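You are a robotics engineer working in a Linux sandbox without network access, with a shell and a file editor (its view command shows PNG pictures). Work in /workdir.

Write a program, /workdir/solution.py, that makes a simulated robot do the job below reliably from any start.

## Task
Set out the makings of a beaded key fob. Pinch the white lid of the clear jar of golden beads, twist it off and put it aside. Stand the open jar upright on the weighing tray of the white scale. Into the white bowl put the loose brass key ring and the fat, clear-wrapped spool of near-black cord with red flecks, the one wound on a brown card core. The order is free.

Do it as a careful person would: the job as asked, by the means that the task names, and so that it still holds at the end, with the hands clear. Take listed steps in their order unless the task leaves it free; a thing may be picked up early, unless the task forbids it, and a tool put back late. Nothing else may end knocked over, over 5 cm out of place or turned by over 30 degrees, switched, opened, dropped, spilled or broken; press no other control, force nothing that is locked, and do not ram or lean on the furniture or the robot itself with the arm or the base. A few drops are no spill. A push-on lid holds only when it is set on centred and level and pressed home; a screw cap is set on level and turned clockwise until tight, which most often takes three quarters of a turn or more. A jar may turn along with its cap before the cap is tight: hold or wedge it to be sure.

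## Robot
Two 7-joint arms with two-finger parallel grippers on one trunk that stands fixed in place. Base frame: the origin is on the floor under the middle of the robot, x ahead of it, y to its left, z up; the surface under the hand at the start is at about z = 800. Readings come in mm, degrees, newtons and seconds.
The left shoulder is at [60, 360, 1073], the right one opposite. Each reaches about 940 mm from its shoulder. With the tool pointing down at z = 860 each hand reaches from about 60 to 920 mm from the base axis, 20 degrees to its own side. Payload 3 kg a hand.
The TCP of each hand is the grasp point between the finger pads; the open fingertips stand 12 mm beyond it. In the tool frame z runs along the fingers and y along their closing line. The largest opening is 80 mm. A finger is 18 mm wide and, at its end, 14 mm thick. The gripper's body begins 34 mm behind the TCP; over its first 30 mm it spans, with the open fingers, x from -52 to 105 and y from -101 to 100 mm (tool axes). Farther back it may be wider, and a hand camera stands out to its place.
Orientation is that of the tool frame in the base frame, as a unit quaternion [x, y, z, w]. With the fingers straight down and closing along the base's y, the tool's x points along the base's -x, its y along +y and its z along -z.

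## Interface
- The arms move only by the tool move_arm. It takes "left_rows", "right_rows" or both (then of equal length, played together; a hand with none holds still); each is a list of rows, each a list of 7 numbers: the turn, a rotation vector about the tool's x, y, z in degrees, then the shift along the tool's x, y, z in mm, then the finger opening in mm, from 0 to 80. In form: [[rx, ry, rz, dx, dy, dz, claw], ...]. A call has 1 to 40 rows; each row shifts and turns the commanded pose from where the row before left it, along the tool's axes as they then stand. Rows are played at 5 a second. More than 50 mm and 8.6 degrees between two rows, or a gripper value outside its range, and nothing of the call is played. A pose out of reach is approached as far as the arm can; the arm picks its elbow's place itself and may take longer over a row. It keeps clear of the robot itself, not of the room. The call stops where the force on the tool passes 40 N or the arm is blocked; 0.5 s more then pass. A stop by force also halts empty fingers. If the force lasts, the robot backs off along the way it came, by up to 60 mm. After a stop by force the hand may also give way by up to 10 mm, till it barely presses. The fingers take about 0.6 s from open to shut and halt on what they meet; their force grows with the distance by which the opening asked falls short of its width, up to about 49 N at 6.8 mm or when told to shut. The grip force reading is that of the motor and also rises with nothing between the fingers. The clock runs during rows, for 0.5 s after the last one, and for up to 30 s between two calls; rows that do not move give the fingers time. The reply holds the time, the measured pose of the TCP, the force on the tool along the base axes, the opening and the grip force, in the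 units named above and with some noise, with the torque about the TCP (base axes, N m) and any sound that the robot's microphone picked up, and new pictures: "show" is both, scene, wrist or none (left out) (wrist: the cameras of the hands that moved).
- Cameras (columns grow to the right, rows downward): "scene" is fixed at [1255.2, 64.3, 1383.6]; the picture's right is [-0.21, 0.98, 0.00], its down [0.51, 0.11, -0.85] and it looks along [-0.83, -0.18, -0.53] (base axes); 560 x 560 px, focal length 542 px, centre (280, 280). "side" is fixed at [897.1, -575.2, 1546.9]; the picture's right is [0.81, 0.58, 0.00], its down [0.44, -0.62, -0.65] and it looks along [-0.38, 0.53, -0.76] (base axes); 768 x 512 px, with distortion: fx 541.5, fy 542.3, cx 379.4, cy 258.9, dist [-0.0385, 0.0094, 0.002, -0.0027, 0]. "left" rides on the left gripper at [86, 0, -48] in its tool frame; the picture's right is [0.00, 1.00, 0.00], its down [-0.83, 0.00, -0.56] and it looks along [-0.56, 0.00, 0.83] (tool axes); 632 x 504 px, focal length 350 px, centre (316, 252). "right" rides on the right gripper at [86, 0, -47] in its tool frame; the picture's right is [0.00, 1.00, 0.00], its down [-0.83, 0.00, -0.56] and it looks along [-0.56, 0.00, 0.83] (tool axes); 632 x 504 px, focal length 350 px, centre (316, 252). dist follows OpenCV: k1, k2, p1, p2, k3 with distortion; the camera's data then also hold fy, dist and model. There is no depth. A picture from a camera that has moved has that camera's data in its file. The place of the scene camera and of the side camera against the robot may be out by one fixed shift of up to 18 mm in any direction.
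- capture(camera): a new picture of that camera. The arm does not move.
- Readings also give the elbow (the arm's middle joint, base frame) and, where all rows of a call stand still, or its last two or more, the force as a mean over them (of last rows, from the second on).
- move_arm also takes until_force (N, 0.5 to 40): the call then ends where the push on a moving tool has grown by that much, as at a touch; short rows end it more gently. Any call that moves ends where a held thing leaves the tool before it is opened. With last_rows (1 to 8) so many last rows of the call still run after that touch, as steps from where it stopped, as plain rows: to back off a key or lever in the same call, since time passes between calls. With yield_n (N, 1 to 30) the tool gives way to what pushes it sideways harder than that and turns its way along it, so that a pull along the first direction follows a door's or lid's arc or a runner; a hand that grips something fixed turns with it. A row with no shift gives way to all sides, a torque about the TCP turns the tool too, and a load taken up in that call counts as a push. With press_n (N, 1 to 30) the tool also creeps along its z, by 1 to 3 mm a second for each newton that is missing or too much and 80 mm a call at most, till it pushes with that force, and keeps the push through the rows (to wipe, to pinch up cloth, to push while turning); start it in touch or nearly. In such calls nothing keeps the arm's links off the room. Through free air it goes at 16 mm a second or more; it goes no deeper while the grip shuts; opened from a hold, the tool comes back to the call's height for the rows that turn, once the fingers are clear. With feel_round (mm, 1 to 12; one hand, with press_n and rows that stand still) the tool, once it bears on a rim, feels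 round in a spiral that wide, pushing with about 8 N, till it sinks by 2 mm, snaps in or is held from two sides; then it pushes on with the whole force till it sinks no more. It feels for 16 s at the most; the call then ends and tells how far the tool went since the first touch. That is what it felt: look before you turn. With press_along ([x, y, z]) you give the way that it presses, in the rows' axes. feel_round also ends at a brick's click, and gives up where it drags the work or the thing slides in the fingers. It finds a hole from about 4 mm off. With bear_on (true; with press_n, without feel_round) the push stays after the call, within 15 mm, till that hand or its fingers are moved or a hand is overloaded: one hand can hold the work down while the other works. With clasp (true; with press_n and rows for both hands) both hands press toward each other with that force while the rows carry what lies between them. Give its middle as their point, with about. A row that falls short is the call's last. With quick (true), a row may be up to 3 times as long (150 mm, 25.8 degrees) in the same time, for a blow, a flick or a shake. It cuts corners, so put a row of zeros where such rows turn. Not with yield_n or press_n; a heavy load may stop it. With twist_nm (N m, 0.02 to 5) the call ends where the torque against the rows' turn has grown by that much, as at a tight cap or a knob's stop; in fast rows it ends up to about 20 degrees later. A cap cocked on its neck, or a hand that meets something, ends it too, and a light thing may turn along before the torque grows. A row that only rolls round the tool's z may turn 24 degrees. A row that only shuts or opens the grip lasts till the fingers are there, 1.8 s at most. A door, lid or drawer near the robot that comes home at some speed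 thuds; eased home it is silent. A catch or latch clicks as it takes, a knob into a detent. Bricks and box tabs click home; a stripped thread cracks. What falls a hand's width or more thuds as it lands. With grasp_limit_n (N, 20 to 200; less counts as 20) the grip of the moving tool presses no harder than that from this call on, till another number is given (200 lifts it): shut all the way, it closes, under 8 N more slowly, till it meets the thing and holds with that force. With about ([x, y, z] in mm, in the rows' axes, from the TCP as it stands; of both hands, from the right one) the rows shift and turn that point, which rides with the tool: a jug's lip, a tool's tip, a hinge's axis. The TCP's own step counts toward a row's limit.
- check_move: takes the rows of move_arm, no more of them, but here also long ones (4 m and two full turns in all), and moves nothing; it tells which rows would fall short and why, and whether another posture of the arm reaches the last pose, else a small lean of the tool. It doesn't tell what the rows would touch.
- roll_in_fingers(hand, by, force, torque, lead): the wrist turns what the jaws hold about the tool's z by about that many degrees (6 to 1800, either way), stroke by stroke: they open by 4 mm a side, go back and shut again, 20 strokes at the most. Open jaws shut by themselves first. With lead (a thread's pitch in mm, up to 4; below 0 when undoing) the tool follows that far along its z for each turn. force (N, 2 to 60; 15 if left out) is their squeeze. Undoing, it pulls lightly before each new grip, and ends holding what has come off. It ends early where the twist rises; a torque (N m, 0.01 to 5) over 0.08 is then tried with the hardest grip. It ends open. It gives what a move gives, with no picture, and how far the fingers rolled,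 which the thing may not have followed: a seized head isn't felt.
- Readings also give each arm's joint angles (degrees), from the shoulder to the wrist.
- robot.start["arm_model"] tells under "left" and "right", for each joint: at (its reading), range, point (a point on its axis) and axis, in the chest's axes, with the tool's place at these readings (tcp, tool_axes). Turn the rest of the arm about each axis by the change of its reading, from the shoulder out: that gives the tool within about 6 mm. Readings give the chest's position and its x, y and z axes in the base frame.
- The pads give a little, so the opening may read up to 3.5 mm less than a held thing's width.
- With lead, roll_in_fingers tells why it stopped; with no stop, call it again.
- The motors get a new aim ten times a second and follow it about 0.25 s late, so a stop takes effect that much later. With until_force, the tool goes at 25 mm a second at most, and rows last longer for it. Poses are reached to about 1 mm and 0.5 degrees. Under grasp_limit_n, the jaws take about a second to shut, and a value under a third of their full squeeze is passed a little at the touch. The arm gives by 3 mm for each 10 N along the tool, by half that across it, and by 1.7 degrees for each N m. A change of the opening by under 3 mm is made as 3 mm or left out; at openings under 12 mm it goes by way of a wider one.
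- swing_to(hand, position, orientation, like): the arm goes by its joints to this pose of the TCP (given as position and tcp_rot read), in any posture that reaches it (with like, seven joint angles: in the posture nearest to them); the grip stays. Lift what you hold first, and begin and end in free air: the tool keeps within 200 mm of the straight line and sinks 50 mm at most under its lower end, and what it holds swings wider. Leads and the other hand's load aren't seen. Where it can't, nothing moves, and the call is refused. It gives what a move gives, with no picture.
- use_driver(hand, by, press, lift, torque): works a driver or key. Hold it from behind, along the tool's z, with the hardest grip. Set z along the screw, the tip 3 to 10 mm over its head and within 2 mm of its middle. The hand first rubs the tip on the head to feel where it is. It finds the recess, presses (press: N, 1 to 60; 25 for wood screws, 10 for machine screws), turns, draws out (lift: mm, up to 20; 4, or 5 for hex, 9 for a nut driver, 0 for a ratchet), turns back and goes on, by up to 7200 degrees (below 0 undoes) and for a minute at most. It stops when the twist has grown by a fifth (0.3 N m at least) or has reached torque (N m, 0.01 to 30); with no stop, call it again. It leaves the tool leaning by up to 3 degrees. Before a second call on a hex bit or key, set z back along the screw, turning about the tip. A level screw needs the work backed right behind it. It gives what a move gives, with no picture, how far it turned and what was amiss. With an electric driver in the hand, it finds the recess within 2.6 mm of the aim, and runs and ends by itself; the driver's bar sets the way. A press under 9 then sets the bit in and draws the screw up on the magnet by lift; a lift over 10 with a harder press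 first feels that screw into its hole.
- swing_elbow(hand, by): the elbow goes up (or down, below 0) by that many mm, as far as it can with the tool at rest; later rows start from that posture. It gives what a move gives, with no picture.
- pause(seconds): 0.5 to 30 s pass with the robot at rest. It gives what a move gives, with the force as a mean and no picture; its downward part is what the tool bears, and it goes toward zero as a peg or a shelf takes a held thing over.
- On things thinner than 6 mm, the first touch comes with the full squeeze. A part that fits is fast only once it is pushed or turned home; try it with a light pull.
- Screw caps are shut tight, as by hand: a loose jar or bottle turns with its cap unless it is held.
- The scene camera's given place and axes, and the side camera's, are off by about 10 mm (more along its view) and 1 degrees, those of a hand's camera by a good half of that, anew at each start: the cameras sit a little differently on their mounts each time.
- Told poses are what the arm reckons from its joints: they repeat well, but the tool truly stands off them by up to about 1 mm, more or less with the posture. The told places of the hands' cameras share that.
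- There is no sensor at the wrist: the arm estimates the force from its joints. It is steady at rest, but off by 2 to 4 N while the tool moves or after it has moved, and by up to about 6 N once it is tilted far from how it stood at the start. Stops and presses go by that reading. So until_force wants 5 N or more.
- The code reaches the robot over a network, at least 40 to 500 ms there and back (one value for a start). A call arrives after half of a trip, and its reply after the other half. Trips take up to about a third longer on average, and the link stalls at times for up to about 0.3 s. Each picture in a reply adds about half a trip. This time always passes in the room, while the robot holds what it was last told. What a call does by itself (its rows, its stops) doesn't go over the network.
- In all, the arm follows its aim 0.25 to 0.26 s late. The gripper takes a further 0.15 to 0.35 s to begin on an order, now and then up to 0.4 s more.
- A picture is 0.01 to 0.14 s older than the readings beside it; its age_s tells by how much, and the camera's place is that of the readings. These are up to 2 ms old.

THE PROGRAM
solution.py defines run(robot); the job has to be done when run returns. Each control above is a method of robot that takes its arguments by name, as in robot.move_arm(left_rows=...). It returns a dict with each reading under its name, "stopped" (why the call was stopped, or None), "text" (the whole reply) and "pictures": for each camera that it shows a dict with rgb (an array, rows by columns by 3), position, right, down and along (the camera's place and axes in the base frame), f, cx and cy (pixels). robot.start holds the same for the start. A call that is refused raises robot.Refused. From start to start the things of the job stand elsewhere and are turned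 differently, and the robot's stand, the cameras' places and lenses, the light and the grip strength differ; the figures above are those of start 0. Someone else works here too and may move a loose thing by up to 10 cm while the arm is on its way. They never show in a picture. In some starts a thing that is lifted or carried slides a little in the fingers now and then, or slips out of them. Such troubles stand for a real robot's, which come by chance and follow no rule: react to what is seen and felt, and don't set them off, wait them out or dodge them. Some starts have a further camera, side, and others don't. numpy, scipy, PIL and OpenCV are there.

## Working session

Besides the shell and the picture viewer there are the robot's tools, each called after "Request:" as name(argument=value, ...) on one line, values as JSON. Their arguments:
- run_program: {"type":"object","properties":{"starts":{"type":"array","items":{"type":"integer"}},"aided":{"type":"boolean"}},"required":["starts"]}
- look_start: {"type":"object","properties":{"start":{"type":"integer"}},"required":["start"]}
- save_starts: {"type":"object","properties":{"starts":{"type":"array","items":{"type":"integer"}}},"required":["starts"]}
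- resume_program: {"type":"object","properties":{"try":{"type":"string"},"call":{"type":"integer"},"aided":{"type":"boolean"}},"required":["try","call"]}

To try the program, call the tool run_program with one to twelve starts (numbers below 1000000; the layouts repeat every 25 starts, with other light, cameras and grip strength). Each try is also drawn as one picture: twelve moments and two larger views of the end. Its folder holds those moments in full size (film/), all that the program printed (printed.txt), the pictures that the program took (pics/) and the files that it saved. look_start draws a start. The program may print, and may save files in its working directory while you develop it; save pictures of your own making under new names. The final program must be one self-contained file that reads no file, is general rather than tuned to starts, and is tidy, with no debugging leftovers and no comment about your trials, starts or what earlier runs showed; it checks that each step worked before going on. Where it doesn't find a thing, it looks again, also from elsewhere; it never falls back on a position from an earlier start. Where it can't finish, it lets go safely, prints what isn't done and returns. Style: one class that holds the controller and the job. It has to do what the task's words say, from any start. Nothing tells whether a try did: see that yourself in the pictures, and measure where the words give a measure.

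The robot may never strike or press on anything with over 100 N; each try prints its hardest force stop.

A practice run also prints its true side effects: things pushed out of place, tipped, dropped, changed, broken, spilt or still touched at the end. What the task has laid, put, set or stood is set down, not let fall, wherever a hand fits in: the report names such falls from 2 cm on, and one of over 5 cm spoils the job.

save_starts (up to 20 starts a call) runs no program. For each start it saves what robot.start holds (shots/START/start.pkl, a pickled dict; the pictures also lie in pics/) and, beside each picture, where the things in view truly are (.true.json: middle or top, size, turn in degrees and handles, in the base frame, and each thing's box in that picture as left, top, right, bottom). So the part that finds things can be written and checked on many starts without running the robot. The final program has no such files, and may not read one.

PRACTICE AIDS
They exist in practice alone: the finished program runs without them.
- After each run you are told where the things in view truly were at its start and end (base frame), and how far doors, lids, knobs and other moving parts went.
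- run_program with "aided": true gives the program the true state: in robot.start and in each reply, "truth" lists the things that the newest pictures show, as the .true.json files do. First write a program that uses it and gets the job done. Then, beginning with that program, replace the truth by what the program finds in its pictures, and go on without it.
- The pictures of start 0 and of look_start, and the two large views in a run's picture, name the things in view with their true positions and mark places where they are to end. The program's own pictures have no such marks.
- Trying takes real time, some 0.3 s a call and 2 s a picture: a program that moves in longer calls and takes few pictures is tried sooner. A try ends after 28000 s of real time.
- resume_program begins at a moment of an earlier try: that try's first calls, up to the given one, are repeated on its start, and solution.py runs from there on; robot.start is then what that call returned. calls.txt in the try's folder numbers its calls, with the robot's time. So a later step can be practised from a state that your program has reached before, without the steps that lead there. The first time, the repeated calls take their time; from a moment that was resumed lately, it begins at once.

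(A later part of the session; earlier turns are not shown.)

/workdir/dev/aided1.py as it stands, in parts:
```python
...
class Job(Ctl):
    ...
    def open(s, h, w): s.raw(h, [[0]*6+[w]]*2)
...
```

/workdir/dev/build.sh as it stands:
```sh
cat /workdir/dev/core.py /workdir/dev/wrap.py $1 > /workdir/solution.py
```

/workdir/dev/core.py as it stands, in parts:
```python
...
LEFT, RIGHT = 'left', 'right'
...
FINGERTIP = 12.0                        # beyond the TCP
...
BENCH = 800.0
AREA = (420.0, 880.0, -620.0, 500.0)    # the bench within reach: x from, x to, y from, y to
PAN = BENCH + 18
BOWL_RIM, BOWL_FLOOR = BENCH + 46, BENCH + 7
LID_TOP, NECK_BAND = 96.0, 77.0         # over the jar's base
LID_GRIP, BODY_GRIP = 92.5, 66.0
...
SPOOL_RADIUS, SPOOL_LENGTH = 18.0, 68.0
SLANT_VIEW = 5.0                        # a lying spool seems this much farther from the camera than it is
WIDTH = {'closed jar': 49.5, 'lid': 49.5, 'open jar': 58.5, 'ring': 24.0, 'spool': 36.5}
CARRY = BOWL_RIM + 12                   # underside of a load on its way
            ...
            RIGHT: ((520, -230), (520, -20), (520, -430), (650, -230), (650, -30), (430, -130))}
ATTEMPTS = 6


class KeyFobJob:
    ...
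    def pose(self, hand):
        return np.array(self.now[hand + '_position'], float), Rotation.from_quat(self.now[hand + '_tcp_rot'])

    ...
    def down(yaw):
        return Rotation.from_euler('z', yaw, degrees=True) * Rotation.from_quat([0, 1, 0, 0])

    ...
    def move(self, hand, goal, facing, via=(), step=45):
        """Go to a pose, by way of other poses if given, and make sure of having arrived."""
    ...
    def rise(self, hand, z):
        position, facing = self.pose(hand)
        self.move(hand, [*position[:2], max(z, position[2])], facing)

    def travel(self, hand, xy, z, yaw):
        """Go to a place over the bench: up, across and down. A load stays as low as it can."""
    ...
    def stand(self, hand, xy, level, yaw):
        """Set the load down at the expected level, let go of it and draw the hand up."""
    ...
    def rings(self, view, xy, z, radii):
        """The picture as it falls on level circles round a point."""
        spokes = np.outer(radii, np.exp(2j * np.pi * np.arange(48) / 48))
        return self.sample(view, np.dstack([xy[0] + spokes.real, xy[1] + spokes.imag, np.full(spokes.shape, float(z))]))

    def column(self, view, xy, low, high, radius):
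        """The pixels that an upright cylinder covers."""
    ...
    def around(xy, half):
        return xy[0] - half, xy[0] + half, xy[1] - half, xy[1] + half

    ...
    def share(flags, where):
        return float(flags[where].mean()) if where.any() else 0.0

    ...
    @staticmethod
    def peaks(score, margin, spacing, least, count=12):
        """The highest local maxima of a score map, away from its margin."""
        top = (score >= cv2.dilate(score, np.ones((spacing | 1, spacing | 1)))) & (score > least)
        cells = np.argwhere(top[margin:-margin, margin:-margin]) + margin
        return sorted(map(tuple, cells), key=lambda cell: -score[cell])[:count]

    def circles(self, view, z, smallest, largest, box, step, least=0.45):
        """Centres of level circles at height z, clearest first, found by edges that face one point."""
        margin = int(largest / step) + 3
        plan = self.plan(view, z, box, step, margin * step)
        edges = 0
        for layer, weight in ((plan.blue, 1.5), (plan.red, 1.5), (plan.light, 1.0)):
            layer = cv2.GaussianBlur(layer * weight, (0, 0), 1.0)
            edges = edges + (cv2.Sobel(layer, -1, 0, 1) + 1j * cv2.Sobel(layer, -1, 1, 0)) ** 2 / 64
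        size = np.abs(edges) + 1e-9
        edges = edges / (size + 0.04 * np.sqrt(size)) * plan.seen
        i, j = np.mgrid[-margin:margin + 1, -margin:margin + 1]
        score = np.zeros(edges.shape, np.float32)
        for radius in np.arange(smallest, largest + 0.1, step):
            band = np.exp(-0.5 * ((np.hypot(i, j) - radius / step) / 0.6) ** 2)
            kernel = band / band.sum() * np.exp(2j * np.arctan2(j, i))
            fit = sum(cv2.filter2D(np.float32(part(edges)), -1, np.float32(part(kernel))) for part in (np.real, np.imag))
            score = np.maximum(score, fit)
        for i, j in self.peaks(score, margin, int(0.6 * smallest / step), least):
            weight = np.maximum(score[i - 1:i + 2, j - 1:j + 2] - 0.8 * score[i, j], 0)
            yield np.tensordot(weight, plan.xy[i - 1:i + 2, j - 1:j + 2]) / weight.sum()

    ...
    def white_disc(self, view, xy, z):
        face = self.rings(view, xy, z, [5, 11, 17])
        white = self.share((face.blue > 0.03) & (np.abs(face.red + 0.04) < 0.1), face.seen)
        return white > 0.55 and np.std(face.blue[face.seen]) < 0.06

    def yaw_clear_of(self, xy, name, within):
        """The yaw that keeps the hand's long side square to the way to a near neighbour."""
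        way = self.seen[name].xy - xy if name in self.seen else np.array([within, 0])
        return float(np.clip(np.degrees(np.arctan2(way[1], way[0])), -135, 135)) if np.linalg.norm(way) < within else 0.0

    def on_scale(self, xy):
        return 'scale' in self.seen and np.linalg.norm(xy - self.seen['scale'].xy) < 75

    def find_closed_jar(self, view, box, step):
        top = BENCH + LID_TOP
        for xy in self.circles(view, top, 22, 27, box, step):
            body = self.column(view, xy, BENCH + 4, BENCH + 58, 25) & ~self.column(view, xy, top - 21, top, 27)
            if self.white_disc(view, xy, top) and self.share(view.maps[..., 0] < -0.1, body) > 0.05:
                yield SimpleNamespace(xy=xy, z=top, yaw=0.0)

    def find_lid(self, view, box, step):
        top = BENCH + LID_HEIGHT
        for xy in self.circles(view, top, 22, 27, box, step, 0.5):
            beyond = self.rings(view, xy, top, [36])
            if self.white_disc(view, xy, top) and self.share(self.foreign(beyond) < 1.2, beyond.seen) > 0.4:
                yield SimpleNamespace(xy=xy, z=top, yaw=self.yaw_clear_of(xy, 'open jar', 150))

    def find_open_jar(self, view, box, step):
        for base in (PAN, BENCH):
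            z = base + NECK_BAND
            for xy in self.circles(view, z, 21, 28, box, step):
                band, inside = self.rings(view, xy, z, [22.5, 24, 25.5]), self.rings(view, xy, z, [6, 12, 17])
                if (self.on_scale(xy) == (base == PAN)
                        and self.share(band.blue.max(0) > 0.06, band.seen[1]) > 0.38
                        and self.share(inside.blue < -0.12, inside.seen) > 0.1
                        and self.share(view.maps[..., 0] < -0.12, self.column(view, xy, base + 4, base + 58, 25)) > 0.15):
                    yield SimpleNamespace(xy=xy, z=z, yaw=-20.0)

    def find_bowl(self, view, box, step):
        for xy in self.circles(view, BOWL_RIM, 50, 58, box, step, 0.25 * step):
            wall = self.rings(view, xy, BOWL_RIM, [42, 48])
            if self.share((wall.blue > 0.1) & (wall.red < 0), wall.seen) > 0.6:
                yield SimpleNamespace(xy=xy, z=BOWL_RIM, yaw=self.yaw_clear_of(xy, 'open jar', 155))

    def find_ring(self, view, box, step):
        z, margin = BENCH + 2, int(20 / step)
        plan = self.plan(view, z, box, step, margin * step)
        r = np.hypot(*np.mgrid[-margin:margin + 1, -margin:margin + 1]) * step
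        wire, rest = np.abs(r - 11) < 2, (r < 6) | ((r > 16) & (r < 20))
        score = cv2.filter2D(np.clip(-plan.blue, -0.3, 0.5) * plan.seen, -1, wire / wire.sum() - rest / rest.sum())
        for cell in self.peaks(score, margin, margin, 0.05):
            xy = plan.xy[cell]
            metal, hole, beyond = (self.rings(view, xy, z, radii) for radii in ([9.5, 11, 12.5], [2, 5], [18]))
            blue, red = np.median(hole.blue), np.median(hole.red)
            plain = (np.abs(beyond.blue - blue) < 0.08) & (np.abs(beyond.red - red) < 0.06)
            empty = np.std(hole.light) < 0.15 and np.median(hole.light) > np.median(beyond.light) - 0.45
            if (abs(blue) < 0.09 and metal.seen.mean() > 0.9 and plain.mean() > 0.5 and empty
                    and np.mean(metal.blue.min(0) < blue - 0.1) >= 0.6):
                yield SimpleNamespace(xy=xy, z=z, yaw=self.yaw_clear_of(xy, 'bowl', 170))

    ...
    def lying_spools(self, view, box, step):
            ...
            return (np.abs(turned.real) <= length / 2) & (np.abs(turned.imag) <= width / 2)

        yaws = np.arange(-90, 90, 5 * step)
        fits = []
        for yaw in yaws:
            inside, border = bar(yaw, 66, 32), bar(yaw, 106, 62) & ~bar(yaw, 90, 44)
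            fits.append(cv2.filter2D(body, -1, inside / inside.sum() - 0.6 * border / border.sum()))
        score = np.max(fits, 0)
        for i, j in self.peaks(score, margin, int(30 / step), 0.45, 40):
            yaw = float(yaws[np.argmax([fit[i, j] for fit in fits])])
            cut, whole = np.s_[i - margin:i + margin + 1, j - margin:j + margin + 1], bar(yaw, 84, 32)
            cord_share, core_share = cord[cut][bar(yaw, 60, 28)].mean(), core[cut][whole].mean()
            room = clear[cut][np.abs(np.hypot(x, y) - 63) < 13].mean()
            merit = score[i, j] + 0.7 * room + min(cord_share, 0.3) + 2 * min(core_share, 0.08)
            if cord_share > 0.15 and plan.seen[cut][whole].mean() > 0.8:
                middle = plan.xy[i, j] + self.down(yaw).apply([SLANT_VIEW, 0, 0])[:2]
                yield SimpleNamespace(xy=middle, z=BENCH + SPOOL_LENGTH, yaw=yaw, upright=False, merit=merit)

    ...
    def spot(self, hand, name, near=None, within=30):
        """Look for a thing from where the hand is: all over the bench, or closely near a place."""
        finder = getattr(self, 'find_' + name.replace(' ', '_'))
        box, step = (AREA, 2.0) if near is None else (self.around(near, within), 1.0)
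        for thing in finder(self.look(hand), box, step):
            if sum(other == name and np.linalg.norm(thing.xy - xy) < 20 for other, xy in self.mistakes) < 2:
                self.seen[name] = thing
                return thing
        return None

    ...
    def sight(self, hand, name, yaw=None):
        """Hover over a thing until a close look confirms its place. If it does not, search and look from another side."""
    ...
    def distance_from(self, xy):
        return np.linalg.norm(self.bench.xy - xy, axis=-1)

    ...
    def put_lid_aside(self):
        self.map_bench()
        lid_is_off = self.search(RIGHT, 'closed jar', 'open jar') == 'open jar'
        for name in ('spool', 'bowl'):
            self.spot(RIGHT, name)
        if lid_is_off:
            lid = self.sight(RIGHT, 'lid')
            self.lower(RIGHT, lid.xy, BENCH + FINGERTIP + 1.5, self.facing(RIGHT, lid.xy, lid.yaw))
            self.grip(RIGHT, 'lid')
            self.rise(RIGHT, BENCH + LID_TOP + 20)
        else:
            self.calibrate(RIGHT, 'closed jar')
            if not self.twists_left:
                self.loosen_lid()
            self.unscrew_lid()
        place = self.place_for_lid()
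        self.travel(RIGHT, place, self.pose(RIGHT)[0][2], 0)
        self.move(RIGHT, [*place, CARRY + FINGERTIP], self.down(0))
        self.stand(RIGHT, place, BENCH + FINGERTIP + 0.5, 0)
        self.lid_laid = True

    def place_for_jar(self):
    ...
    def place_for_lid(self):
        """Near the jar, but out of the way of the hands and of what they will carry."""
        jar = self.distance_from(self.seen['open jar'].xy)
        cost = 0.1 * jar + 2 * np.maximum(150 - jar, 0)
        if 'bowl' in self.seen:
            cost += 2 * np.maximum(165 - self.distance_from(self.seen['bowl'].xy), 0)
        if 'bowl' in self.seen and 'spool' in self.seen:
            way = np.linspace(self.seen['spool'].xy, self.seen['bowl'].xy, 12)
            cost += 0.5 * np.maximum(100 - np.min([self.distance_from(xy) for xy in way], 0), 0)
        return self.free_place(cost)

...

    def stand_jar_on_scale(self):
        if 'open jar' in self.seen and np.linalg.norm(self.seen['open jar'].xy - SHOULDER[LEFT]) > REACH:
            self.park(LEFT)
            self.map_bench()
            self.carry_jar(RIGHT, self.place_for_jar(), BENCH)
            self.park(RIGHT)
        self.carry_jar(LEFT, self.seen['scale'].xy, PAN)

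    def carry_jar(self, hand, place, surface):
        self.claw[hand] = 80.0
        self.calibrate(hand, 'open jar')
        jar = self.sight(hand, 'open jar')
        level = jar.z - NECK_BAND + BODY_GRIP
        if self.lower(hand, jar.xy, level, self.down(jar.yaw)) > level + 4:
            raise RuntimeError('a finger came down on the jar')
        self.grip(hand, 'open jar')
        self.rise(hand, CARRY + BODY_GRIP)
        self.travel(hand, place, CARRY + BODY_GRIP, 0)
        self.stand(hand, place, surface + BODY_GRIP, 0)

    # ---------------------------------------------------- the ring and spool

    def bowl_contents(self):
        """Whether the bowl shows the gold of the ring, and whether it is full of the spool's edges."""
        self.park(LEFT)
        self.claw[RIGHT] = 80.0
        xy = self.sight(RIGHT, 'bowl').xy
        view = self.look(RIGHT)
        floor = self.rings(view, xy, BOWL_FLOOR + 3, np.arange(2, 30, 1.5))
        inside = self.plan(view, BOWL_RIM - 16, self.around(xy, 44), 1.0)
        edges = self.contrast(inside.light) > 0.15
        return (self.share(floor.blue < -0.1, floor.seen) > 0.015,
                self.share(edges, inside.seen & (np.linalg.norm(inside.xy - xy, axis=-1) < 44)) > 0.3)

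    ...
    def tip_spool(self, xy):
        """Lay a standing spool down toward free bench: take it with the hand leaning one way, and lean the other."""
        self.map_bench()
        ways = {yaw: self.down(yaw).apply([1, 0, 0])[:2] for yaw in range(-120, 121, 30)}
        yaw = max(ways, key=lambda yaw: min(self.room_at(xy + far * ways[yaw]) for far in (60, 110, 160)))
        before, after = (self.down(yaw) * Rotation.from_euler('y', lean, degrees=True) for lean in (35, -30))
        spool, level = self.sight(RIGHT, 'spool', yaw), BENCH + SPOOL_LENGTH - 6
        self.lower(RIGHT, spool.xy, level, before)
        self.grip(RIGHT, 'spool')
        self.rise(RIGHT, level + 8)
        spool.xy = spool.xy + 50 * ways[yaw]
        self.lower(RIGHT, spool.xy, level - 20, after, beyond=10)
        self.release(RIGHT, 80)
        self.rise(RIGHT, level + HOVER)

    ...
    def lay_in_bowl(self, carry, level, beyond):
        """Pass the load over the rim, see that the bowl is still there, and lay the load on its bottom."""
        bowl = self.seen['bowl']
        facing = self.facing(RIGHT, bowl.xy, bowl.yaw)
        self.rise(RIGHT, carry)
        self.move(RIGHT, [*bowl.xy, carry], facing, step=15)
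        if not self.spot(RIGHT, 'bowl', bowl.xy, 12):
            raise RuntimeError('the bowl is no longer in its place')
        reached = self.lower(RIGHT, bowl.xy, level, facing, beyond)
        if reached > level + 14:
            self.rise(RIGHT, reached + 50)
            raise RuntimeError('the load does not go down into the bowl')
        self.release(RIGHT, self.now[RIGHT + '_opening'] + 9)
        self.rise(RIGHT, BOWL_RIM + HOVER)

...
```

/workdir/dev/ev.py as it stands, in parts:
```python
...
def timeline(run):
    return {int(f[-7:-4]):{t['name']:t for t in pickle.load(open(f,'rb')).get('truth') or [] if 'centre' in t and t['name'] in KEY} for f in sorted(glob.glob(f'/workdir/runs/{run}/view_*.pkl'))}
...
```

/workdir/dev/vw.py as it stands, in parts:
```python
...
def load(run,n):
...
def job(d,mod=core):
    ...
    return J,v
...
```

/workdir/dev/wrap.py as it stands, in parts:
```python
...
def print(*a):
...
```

```bash
cd /workdir/dev; python3 - <<'E'
s=open('core.py').read()
def rep(a,b):
    global s
    assert s.count(a)==1,(s.count(a),a)
    s=s.replace(a,b)
rep("def peaks(score, margin, spacing, least, count=12):","def peaks(score, margin, spacing, least):")
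rep("key=lambda cell: -score[cell])[:count]","key=lambda cell: -score[cell])[:40]")
rep("int(30 / step), 0.45, 40)","int(30 / step), 0.45)")
rep("def circles(self, view, z, smallest, largest, box, step, least=0.45):","def circles(self, view, z, smallest, largest, box, step, least):")
rep('''        for xy in self.circles(view, top, 22, 27, box, step):
            body''','''        for xy in self.circles(view, top, 22, 27, box, step, 0.4 if step == CLOSE else 0.5):
            body''')
rep("if self.white_disc(view, xy, top) and self.share(view.maps[..., 0] < -0.1, body) > 0.05:","if self.white_disc(view, xy, top) and (step == CLOSE or self.share(view.maps[..., 0] < -0.1, body) > 0.1):")
rep("self.circles(view, top, 22, 27, box, step, 0.5):\n            beyond","self.circles(view, top, 22, 27, box, step, 0.55):\n            beyond")
rep("self.circles(view, z, 21, 28, box, step):","self.circles(view, z, 21, 28, box, step, 0.45):")
rep('''self.circles(view, BOWL_RIM, 50, 58, box, step, 0.25 * step):
            wall = self.rings(view, xy, BOWL_RIM, [42, 48])
            if self.share((wall.blue > 0.1) & (wall.red < 0), wall.seen) > 0.6:''','''self.circles(view, BOWL_RIM, 50, 58, box, step, 0.16 if step == CLOSE else 0.45):
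            wall = self.rings(view, xy, BOWL_RIM, [42, 48])
            if self.share((wall.blue > 0.06) & (wall.red < -0.02), wall.seen) > 0.35:''')
rep("self.peaks(score, margin, margin, 0.05):","self.peaks(score, margin, margin, 0.04):")
rep('''            empty = np.std(hole.light) < 0.15 and np.median(hole.light) > np.median(beyond.light) - 0.45
            if (abs(blue) < 0.09 and metal.seen.mean() > 0.9 and plain.mean() > 0.5 and empty
                    and np.mean(metal.blue.min(0) < blue - 0.1) >= 0.6):''','''            empty = np.std(hole.light) < 0.15 and np.median(hole.light) > np.median(beyond.light) - 0.3
            gold = blue - np.median(metal.blue.min(0))
            if (abs(blue) < 0.12 and abs(red) < 0.06 and metal.seen.mean() > 0.9 and plain.mean() > 0.6
                    and gold > (0.06 if empty else 0.35)):''')
rep("box, step = (AREA, 2.0) if near is None else (self.around(near, within), 1.0)","box, step = (AREA, WIDE) if near is None else (self.around(near, within), CLOSE)")
rep("ATTEMPTS = 6\n","WIDE, CLOSE = 2.0, 1.0                  # grid steps of a look over the bench and of a look at one place\nATTEMPTS = 6\n")
rep("SLANT_VIEW = 5.0                        # a lying spool seems this much farther from the camera than it is","SPOOL_AIM = 8.0                         # from the middle of a lying spool's slanted outline toward the camera")
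rep("[SLANT_VIEW, 0, 0]","[SPOOL_AIM, 0, 0]")
rep("xy = self.sight(RIGHT, 'bowl').xy\n        view","xy = self.sight(RIGHT, 'bowl', 0).xy\n        view")
rep("-135, 135))","-100, 135))")
rep("range(-120, 121, 30)","range(-90, 121, 30)")
rep("if reached > level + 14:\n            self.rise(RIGHT, reached + 50)","if reached > level + 22:\n            self.rise(RIGHT, reached + 50)")
open('core.py','w').write(s)
E
export OMP_NUM_THREADS=1 OPENBLAS_NUM_THREADS=1; python3 ev.py; python3 - <<'E'
import sys; sys.path.insert(0,'/workdir/dev')
from vw import *
for run,n,name in (('015_start62',43,'open jar'),('015_start62',63,'open jar'),('015_start62',32,'closed jar'),('015_start60',10,'closed jar'),('015_start61',10,'closed jar'),('015_start65',67,'ring')):
    d=load(run,n); J,v=job(d); print(run,n,name,d['pose'][0],J.spot('right',name,d['pose'][0][:2],8 if name=='open jar' else 30))
E
```

```text
('bowl', 'far') {'hit': 66, 'miss': 0, 'false': 0, 'none': 36} err50/max [ 7.5 15.5]
('bowl', 'load') {'hit': 29, 'miss': 0, 'false': 0, 'none': 0} err50/max [2.4 7.2]
('bowl', 'near') {'hit': 61, 'miss': 0, 'false': 0, 'none': 0} err50/max [1.2 9.6]
('closed jar', 'far') {'hit': 12, 'miss': 0, 'false': 0, 'none': 90} err50/max 
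('closed jar', 'near') {'hit': 48, 'miss': 0, 'false': 2, 'none': 0} err50/max [1.2 2.8]
     false 016/62#008[572,-221] 016/62#012[555,-212]
('lid', 'far') {'hit': 89, 'miss': 0, 'false': 0, 'none': 13} err50/max [ 4.1 15.6]
('lid', 'near') {'hit': 3, 'miss': 0, 'false': 0, 'none': 0} err50/max [1.9 3.2]
('open jar', 'far') {'hit': 36, 'miss': 7, 'false': 4, 'none': 93} err50/max [ 9.4 25.7]
     miss 016/60#045 016/60#065 016/60#163 016/60#231 016/60#275 016/61#045 016/71#045
     false 016/60#203[701,246] 016/60#217[702,246] 016/60#229[708,218] 016/61#006[686,-203]
('open jar', 'load') {'hit': 12, 'miss': 0, 'false': 0, 'none': 0} err50/max [1.6 3.2]
('open jar', 'near') {'hit': 39, 'miss': 0, 'false': 0, 'none': 0} err50/max [1.4 3.3]
('ring', 'far') {'hit': 72, 'miss': 0, 'false': 1, 'none': 29} err50/max [ 5.9 21.1]
     false 016/71#080[858,118]
('ring', 'near') {'hit': 24, 'miss': 0, 'false': 0, 'none': 0} err50/max [1.2 3.9]
('scale', 'far') {'hit': 38, 'miss': 0, 'false': 0, 'none': 0} err50/max [3.9 6. ]
('spool', 'far') {'hit': 57, 'miss': 0, 'false': 30, 'none': 15} err50/max [10.4 18.6]
     false 016/60#042[776,-248] 016/60#063[770,-248] 016/60#065[775,-230] 016/60#069[770,-248] 016/60#091[776,-231] 016/60#095[777,-230] 016/60#117[776,-231] 016/60#121[776,-231] 016/60#142[776,-231] 016/60#163[775,-230]
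('spool', 'near') {'hit': 15, 'miss': 0, 'false': 0, 'none': 0} err50/max [13.  14.9]
015_start62 43 open jar [600.  -65.7 937.8] namespace(xy=array([604.05170462, -64.69293115]), z=877.0, yaw=-20.0)
015_start62 63 open jar [603.4 -67.4 937.7] None
015_start62 32 closed jar [597.  -64.8 954.4] namespace(xy=array([599.85263915, -65.68521102]), z=896.0, yaw=0.0)
015_start60 10 closed jar [ 610.7 -135.7  955. ] namespace(xy=array([ 601.95367619, -123.60982602]), z=896.0, yaw=0.0)
015_start61 10 closed jar [ 723.1 -196.9  954. ] namespace(xy=array([ 723.06541902, -200.63816438]), z=896.0, yaw=0.0)
015_start65 67 ring [614.3 -70.5 862. ] namespace(xy=array([618.3, -68.5]), z=802.0, yaw=76.09010022260189)
```

```bash
cd /workdir/dev; python3 - <<'E'
s=open('core.py').read()
a=s.index("                if (self.on_scale(xy) == (base == PAN)"); b=s.index("                    yield SimpleNamespace(xy=xy, z=z, yaw=-20.0)")
s=s[:a]+'''                if (self.on_scale(xy) == (base == PAN) and (base == PAN or not self.white_disc(view, xy, z))
                        and self.share(band.blue.max(0) > 0.06, band.seen[1]) > 0.38
                        and self.share(inside.blue < -0.12, inside.seen) < 0.88
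                        and self.share(view.maps[..., 0] < -0.12, self.column(view, xy, base + 4, base + 58, 25)) > 0.15):
'''+s[b:]
open('core.py','w').write(s)
E
export OMP_NUM_THREADS=1 OPENBLAS_NUM_THREADS=1; N="open jar" python3 ev.py; python3 - <<'E'
import sys; sys.path.insert(0,'/workdir/dev')
from ev import *
L=timeline('016_start60'); print([(n,t['wrapped red and teal spool']['centre']) for n,t in L.items() if 'wrapped red and teal spool' in t][:6])
d=load('015_start62',63); J,v=job(d); print(J.spot('right','open jar',d['pose'][0][:2],8))
E
```

```text
('open jar', 'far') {'hit': 46, 'miss': 0, 'false': 2, 'none': 92} err50/max [10.  25.7]
     false 016/60#229[708,218] 016/61#006[686,-203]
('open jar', 'load') {'hit': 12, 'miss': 0, 'false': 0, 'none': 0} err50/max [1.6 3.2]
('open jar', 'near') {'hit': 39, 'miss': 0, 'false': 0, 'none': 0} err50/max [1.4 3.3]
[(6, [761.0, -231.0, 818.0]), (8, [761.0, -231.0, 818.0]), (10, [761.0, -231.0, 818.0]), (12, [761.0, -231.0, 818.0]), (28, [761.0, -231.0, 818.0]), (35, [761.0, -231.0, 818.0])]
None
```

```bash
cd /workdir/dev; python3 - <<'E'
from ev import *
L=timeline('016_start60'); last=None
for n,t in L.items():
    s=t.get('wrapped red and teal spool')
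    if s and (s['centre'],s['yaw'])!=last: last=(s['centre'],s['yaw']); print(n,s)
E
sed -n 44,62p ../runs/016_start60/log.txt | cut -c1-160
```

```text
6 {'name': 'wrapped red and teal spool', 'centre': [761.0, -231.0, 818.0], 'size': [56.0, 37.0, 90.0], 'yaw': -90.0, 'tilt': 90, 'foot_top_z': [800.0, 837.0]}
42 {'name': 'wrapped red and teal spool', 'centre': [761.0, -242.0, 823.0], 'size': [56.0, 37.0, 90.0], 'yaw': -89.0, 'tilt': 90, 'foot_top_z': [794.0, 851.0]}
259 {'name': 'wrapped red and teal spool', 'centre': [604.0, 129.0, 881.0], 'size': [56.0, 37.0, 90.0], 'yaw': -90.0, 'tilt': 90, 'foot_top_z': [853.0, 909.0]}
264 {'name': 'wrapped red and teal spool', 'centre': [607.0, 134.0, 837.0], 'size': [56.0, 37.0, 90.0], 'yaw': -95.0, 'tilt': 98, 'foot_top_z': [800.0, 873.0]}
#34 79.2 r put_lid_aside.unscrew_lid.move 1 [624.6, -40.9, 936.8] [-1, 0, 142] F [-0.2, -0.1, -1.8] o 49.4 47.3 
#35 look r
      spot ['right', 'open jar'] -> {'xy': [621.61, -41.12], 'z': 877.0, 'yaw': -20.0} 
      free_place [] -> [ 768. -146.] 
#36 85.1 r put_lid_aside.travel.move 24 [768.0, -146.3, 937.5] [0, 0, 0] F [-0.1, 0.1, -1.1] o 49.4 47.8 
#37 86.4 r achieve.put_lid_aside.move 3 [768.3, -146.0, 871.1] [0, 0, 0] F [-0.9, -0.4, -2.6] o 49.4 47.6 
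#38 91.4 r put_lid_aside.stand.lower 27 [768.4, -146.0, 812.4] [0, 0, 0] F [0.1, -0.9, -1.6] o 49.4 47.2 stopped in row 22 (right hand): the force on the tool c
#39 92.7 r stand.release.fingers 2 [768.4, -145.9, 812.4] [0, 0, 0] F [0.3, -0.2, -1.9] o 71.4 0.1 
#40 93.8 r stand.rise.move 2 [768.0, -145.8, 872.2] [0, 0, 0] F [0.6, -0.2, -2.2] o 71.4 0.1 
#41 96.1 r search.travel.move 8 [649.2, -229.8, 1129.6] [0, 0, 0] F [-0.4, 0.4, -1.9] o 71.4 0.0 
#42 look r
      spot ['right', 'lid'] -> {'xy': [777.66, -150.26], 'z': 815.0, 'yaw': 0.0} 
#43 98.8 r park.travel.move 8 [438.1, -478.0, 1130.6] [0, 0, 0] F [-0.6, 2.0, -1.1] o 80.0 0.1 
#44 100.7 l search.travel.move 6 [519.6, 228.8, 1129.5] [0, 0, 0] F [0.4, 1.2, 0.1] o 79.8 0.0 
#45 look l
      spot ['left', 'scale'] -> {'xy': [733.5, 293.5], 'z': 818.0, 'yaw': 0.0} 
      spot ['left', 'open jar'] -> None 
#46 103.6 l sight.travel.move 8 [622.6, -40.9, 937.3] [0, 0, 40] F [1.3, 0.2, 0.1] o 79.8 0.0 
#47 look l
```

```bash
cd /workdir/dev; python3 - <<'E'
s=open('core.py').read()
def rep(a,b):
    global s
    assert s.count(a)==1,(s.count(a),a)
    s=s.replace(a,b)
rep('''            self.rise(RIGHT, BENCH + LID_TOP + 20)
        else:''','''            self.rise(RIGHT, CARRY + FINGERTIP)
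        else:''')
rep('''        place = self.place_for_lid()
        self.travel(RIGHT, place, self.pose(RIGHT)[0][2], 0)
        self.move(RIGHT, [*place, CARRY + FINGERTIP], self.down(0))
        self.stand(RIGHT, place, BENCH + FINGERTIP + 0.5, 0)
        self.lid_laid = True
''','''        self.carry_lid(self.place_for_lid())
        self.lid_laid = True

    def carry_lid(self, place):
        """Over the jar where the way leads by it, and low elsewhere."""
        position, facing = self.pose(RIGHT)
        low, high = CARRY + FINGERTIP, BENCH + LID_TOP + 22
        by_jar = [xy for xy in np.linspace(position[:2], place, 40) if np.linalg.norm(xy - self.seen['open jar'].xy) < 95]
        via = [([*by_jar[i], z], facing) for i, z in ((0, high), (-1, high), (-1, low)) if by_jar]
        self.move(RIGHT, [*place, low], self.down(0), via)
        self.stand(RIGHT, place, BENCH + FINGERTIP + 0.5, 0)
''')
rep('''        if 'bowl' in self.seen:
            cost += 2 * np.maximum(165 - self.distance_from(self.seen['bowl'].xy), 0)
''','''        for name, gap in (('bowl', 165), ('spool', 120)):
            if name in self.seen:
                cost += 2 * np.maximum(gap - self.distance_from(self.seen[name].xy), 0)
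''')
rep('''        self.rise(hand, CARRY + BODY_GRIP)
        self.travel(hand, place, CARRY + BODY_GRIP, 0)
        self.stand(hand, place, surface + BODY_GRIP, 0)
''','''        self.rise(hand, CARRY + BODY_GRIP)
        *via, goal = [([*xy, CARRY + BODY_GRIP], self.facing(hand, xy, 0)) for xy in self.way_past_bowl(jar.xy, place)]
        self.move(hand, *goal, via)
        self.stand(hand, place, surface + BODY_GRIP, 0)

    def way_past_bowl(self, start, goal):
        """Points up to the goal that do not lead over the bowl. They pass it on the side of the bench's middle."""
        bowl = self.seen['bowl'].xy if 'bowl' in self.seen else np.full(2, np.inf)
        if np.linalg.norm(np.linspace(start, goal, 40) - bowl, axis=1).min() > 90:
            return [goal]
        aside, onward = 95 * np.sign(goal[0] - 28 - bowl[0]), 50 * np.sign(goal[1] - start[1])
        return [bowl + [aside, -onward], bowl + [aside, onward], goal]
''')
rep('''    def stand_jar_on_scale(self):
''','''    def stand_jar_on_scale(self):
        self.spot(LEFT, 'bowl')
''')
open('core.py','w').write(s)
E
sh build.sh; cd ..; python3 -c "import solution"; rm -f log.txt
```

```text
(no output)
```

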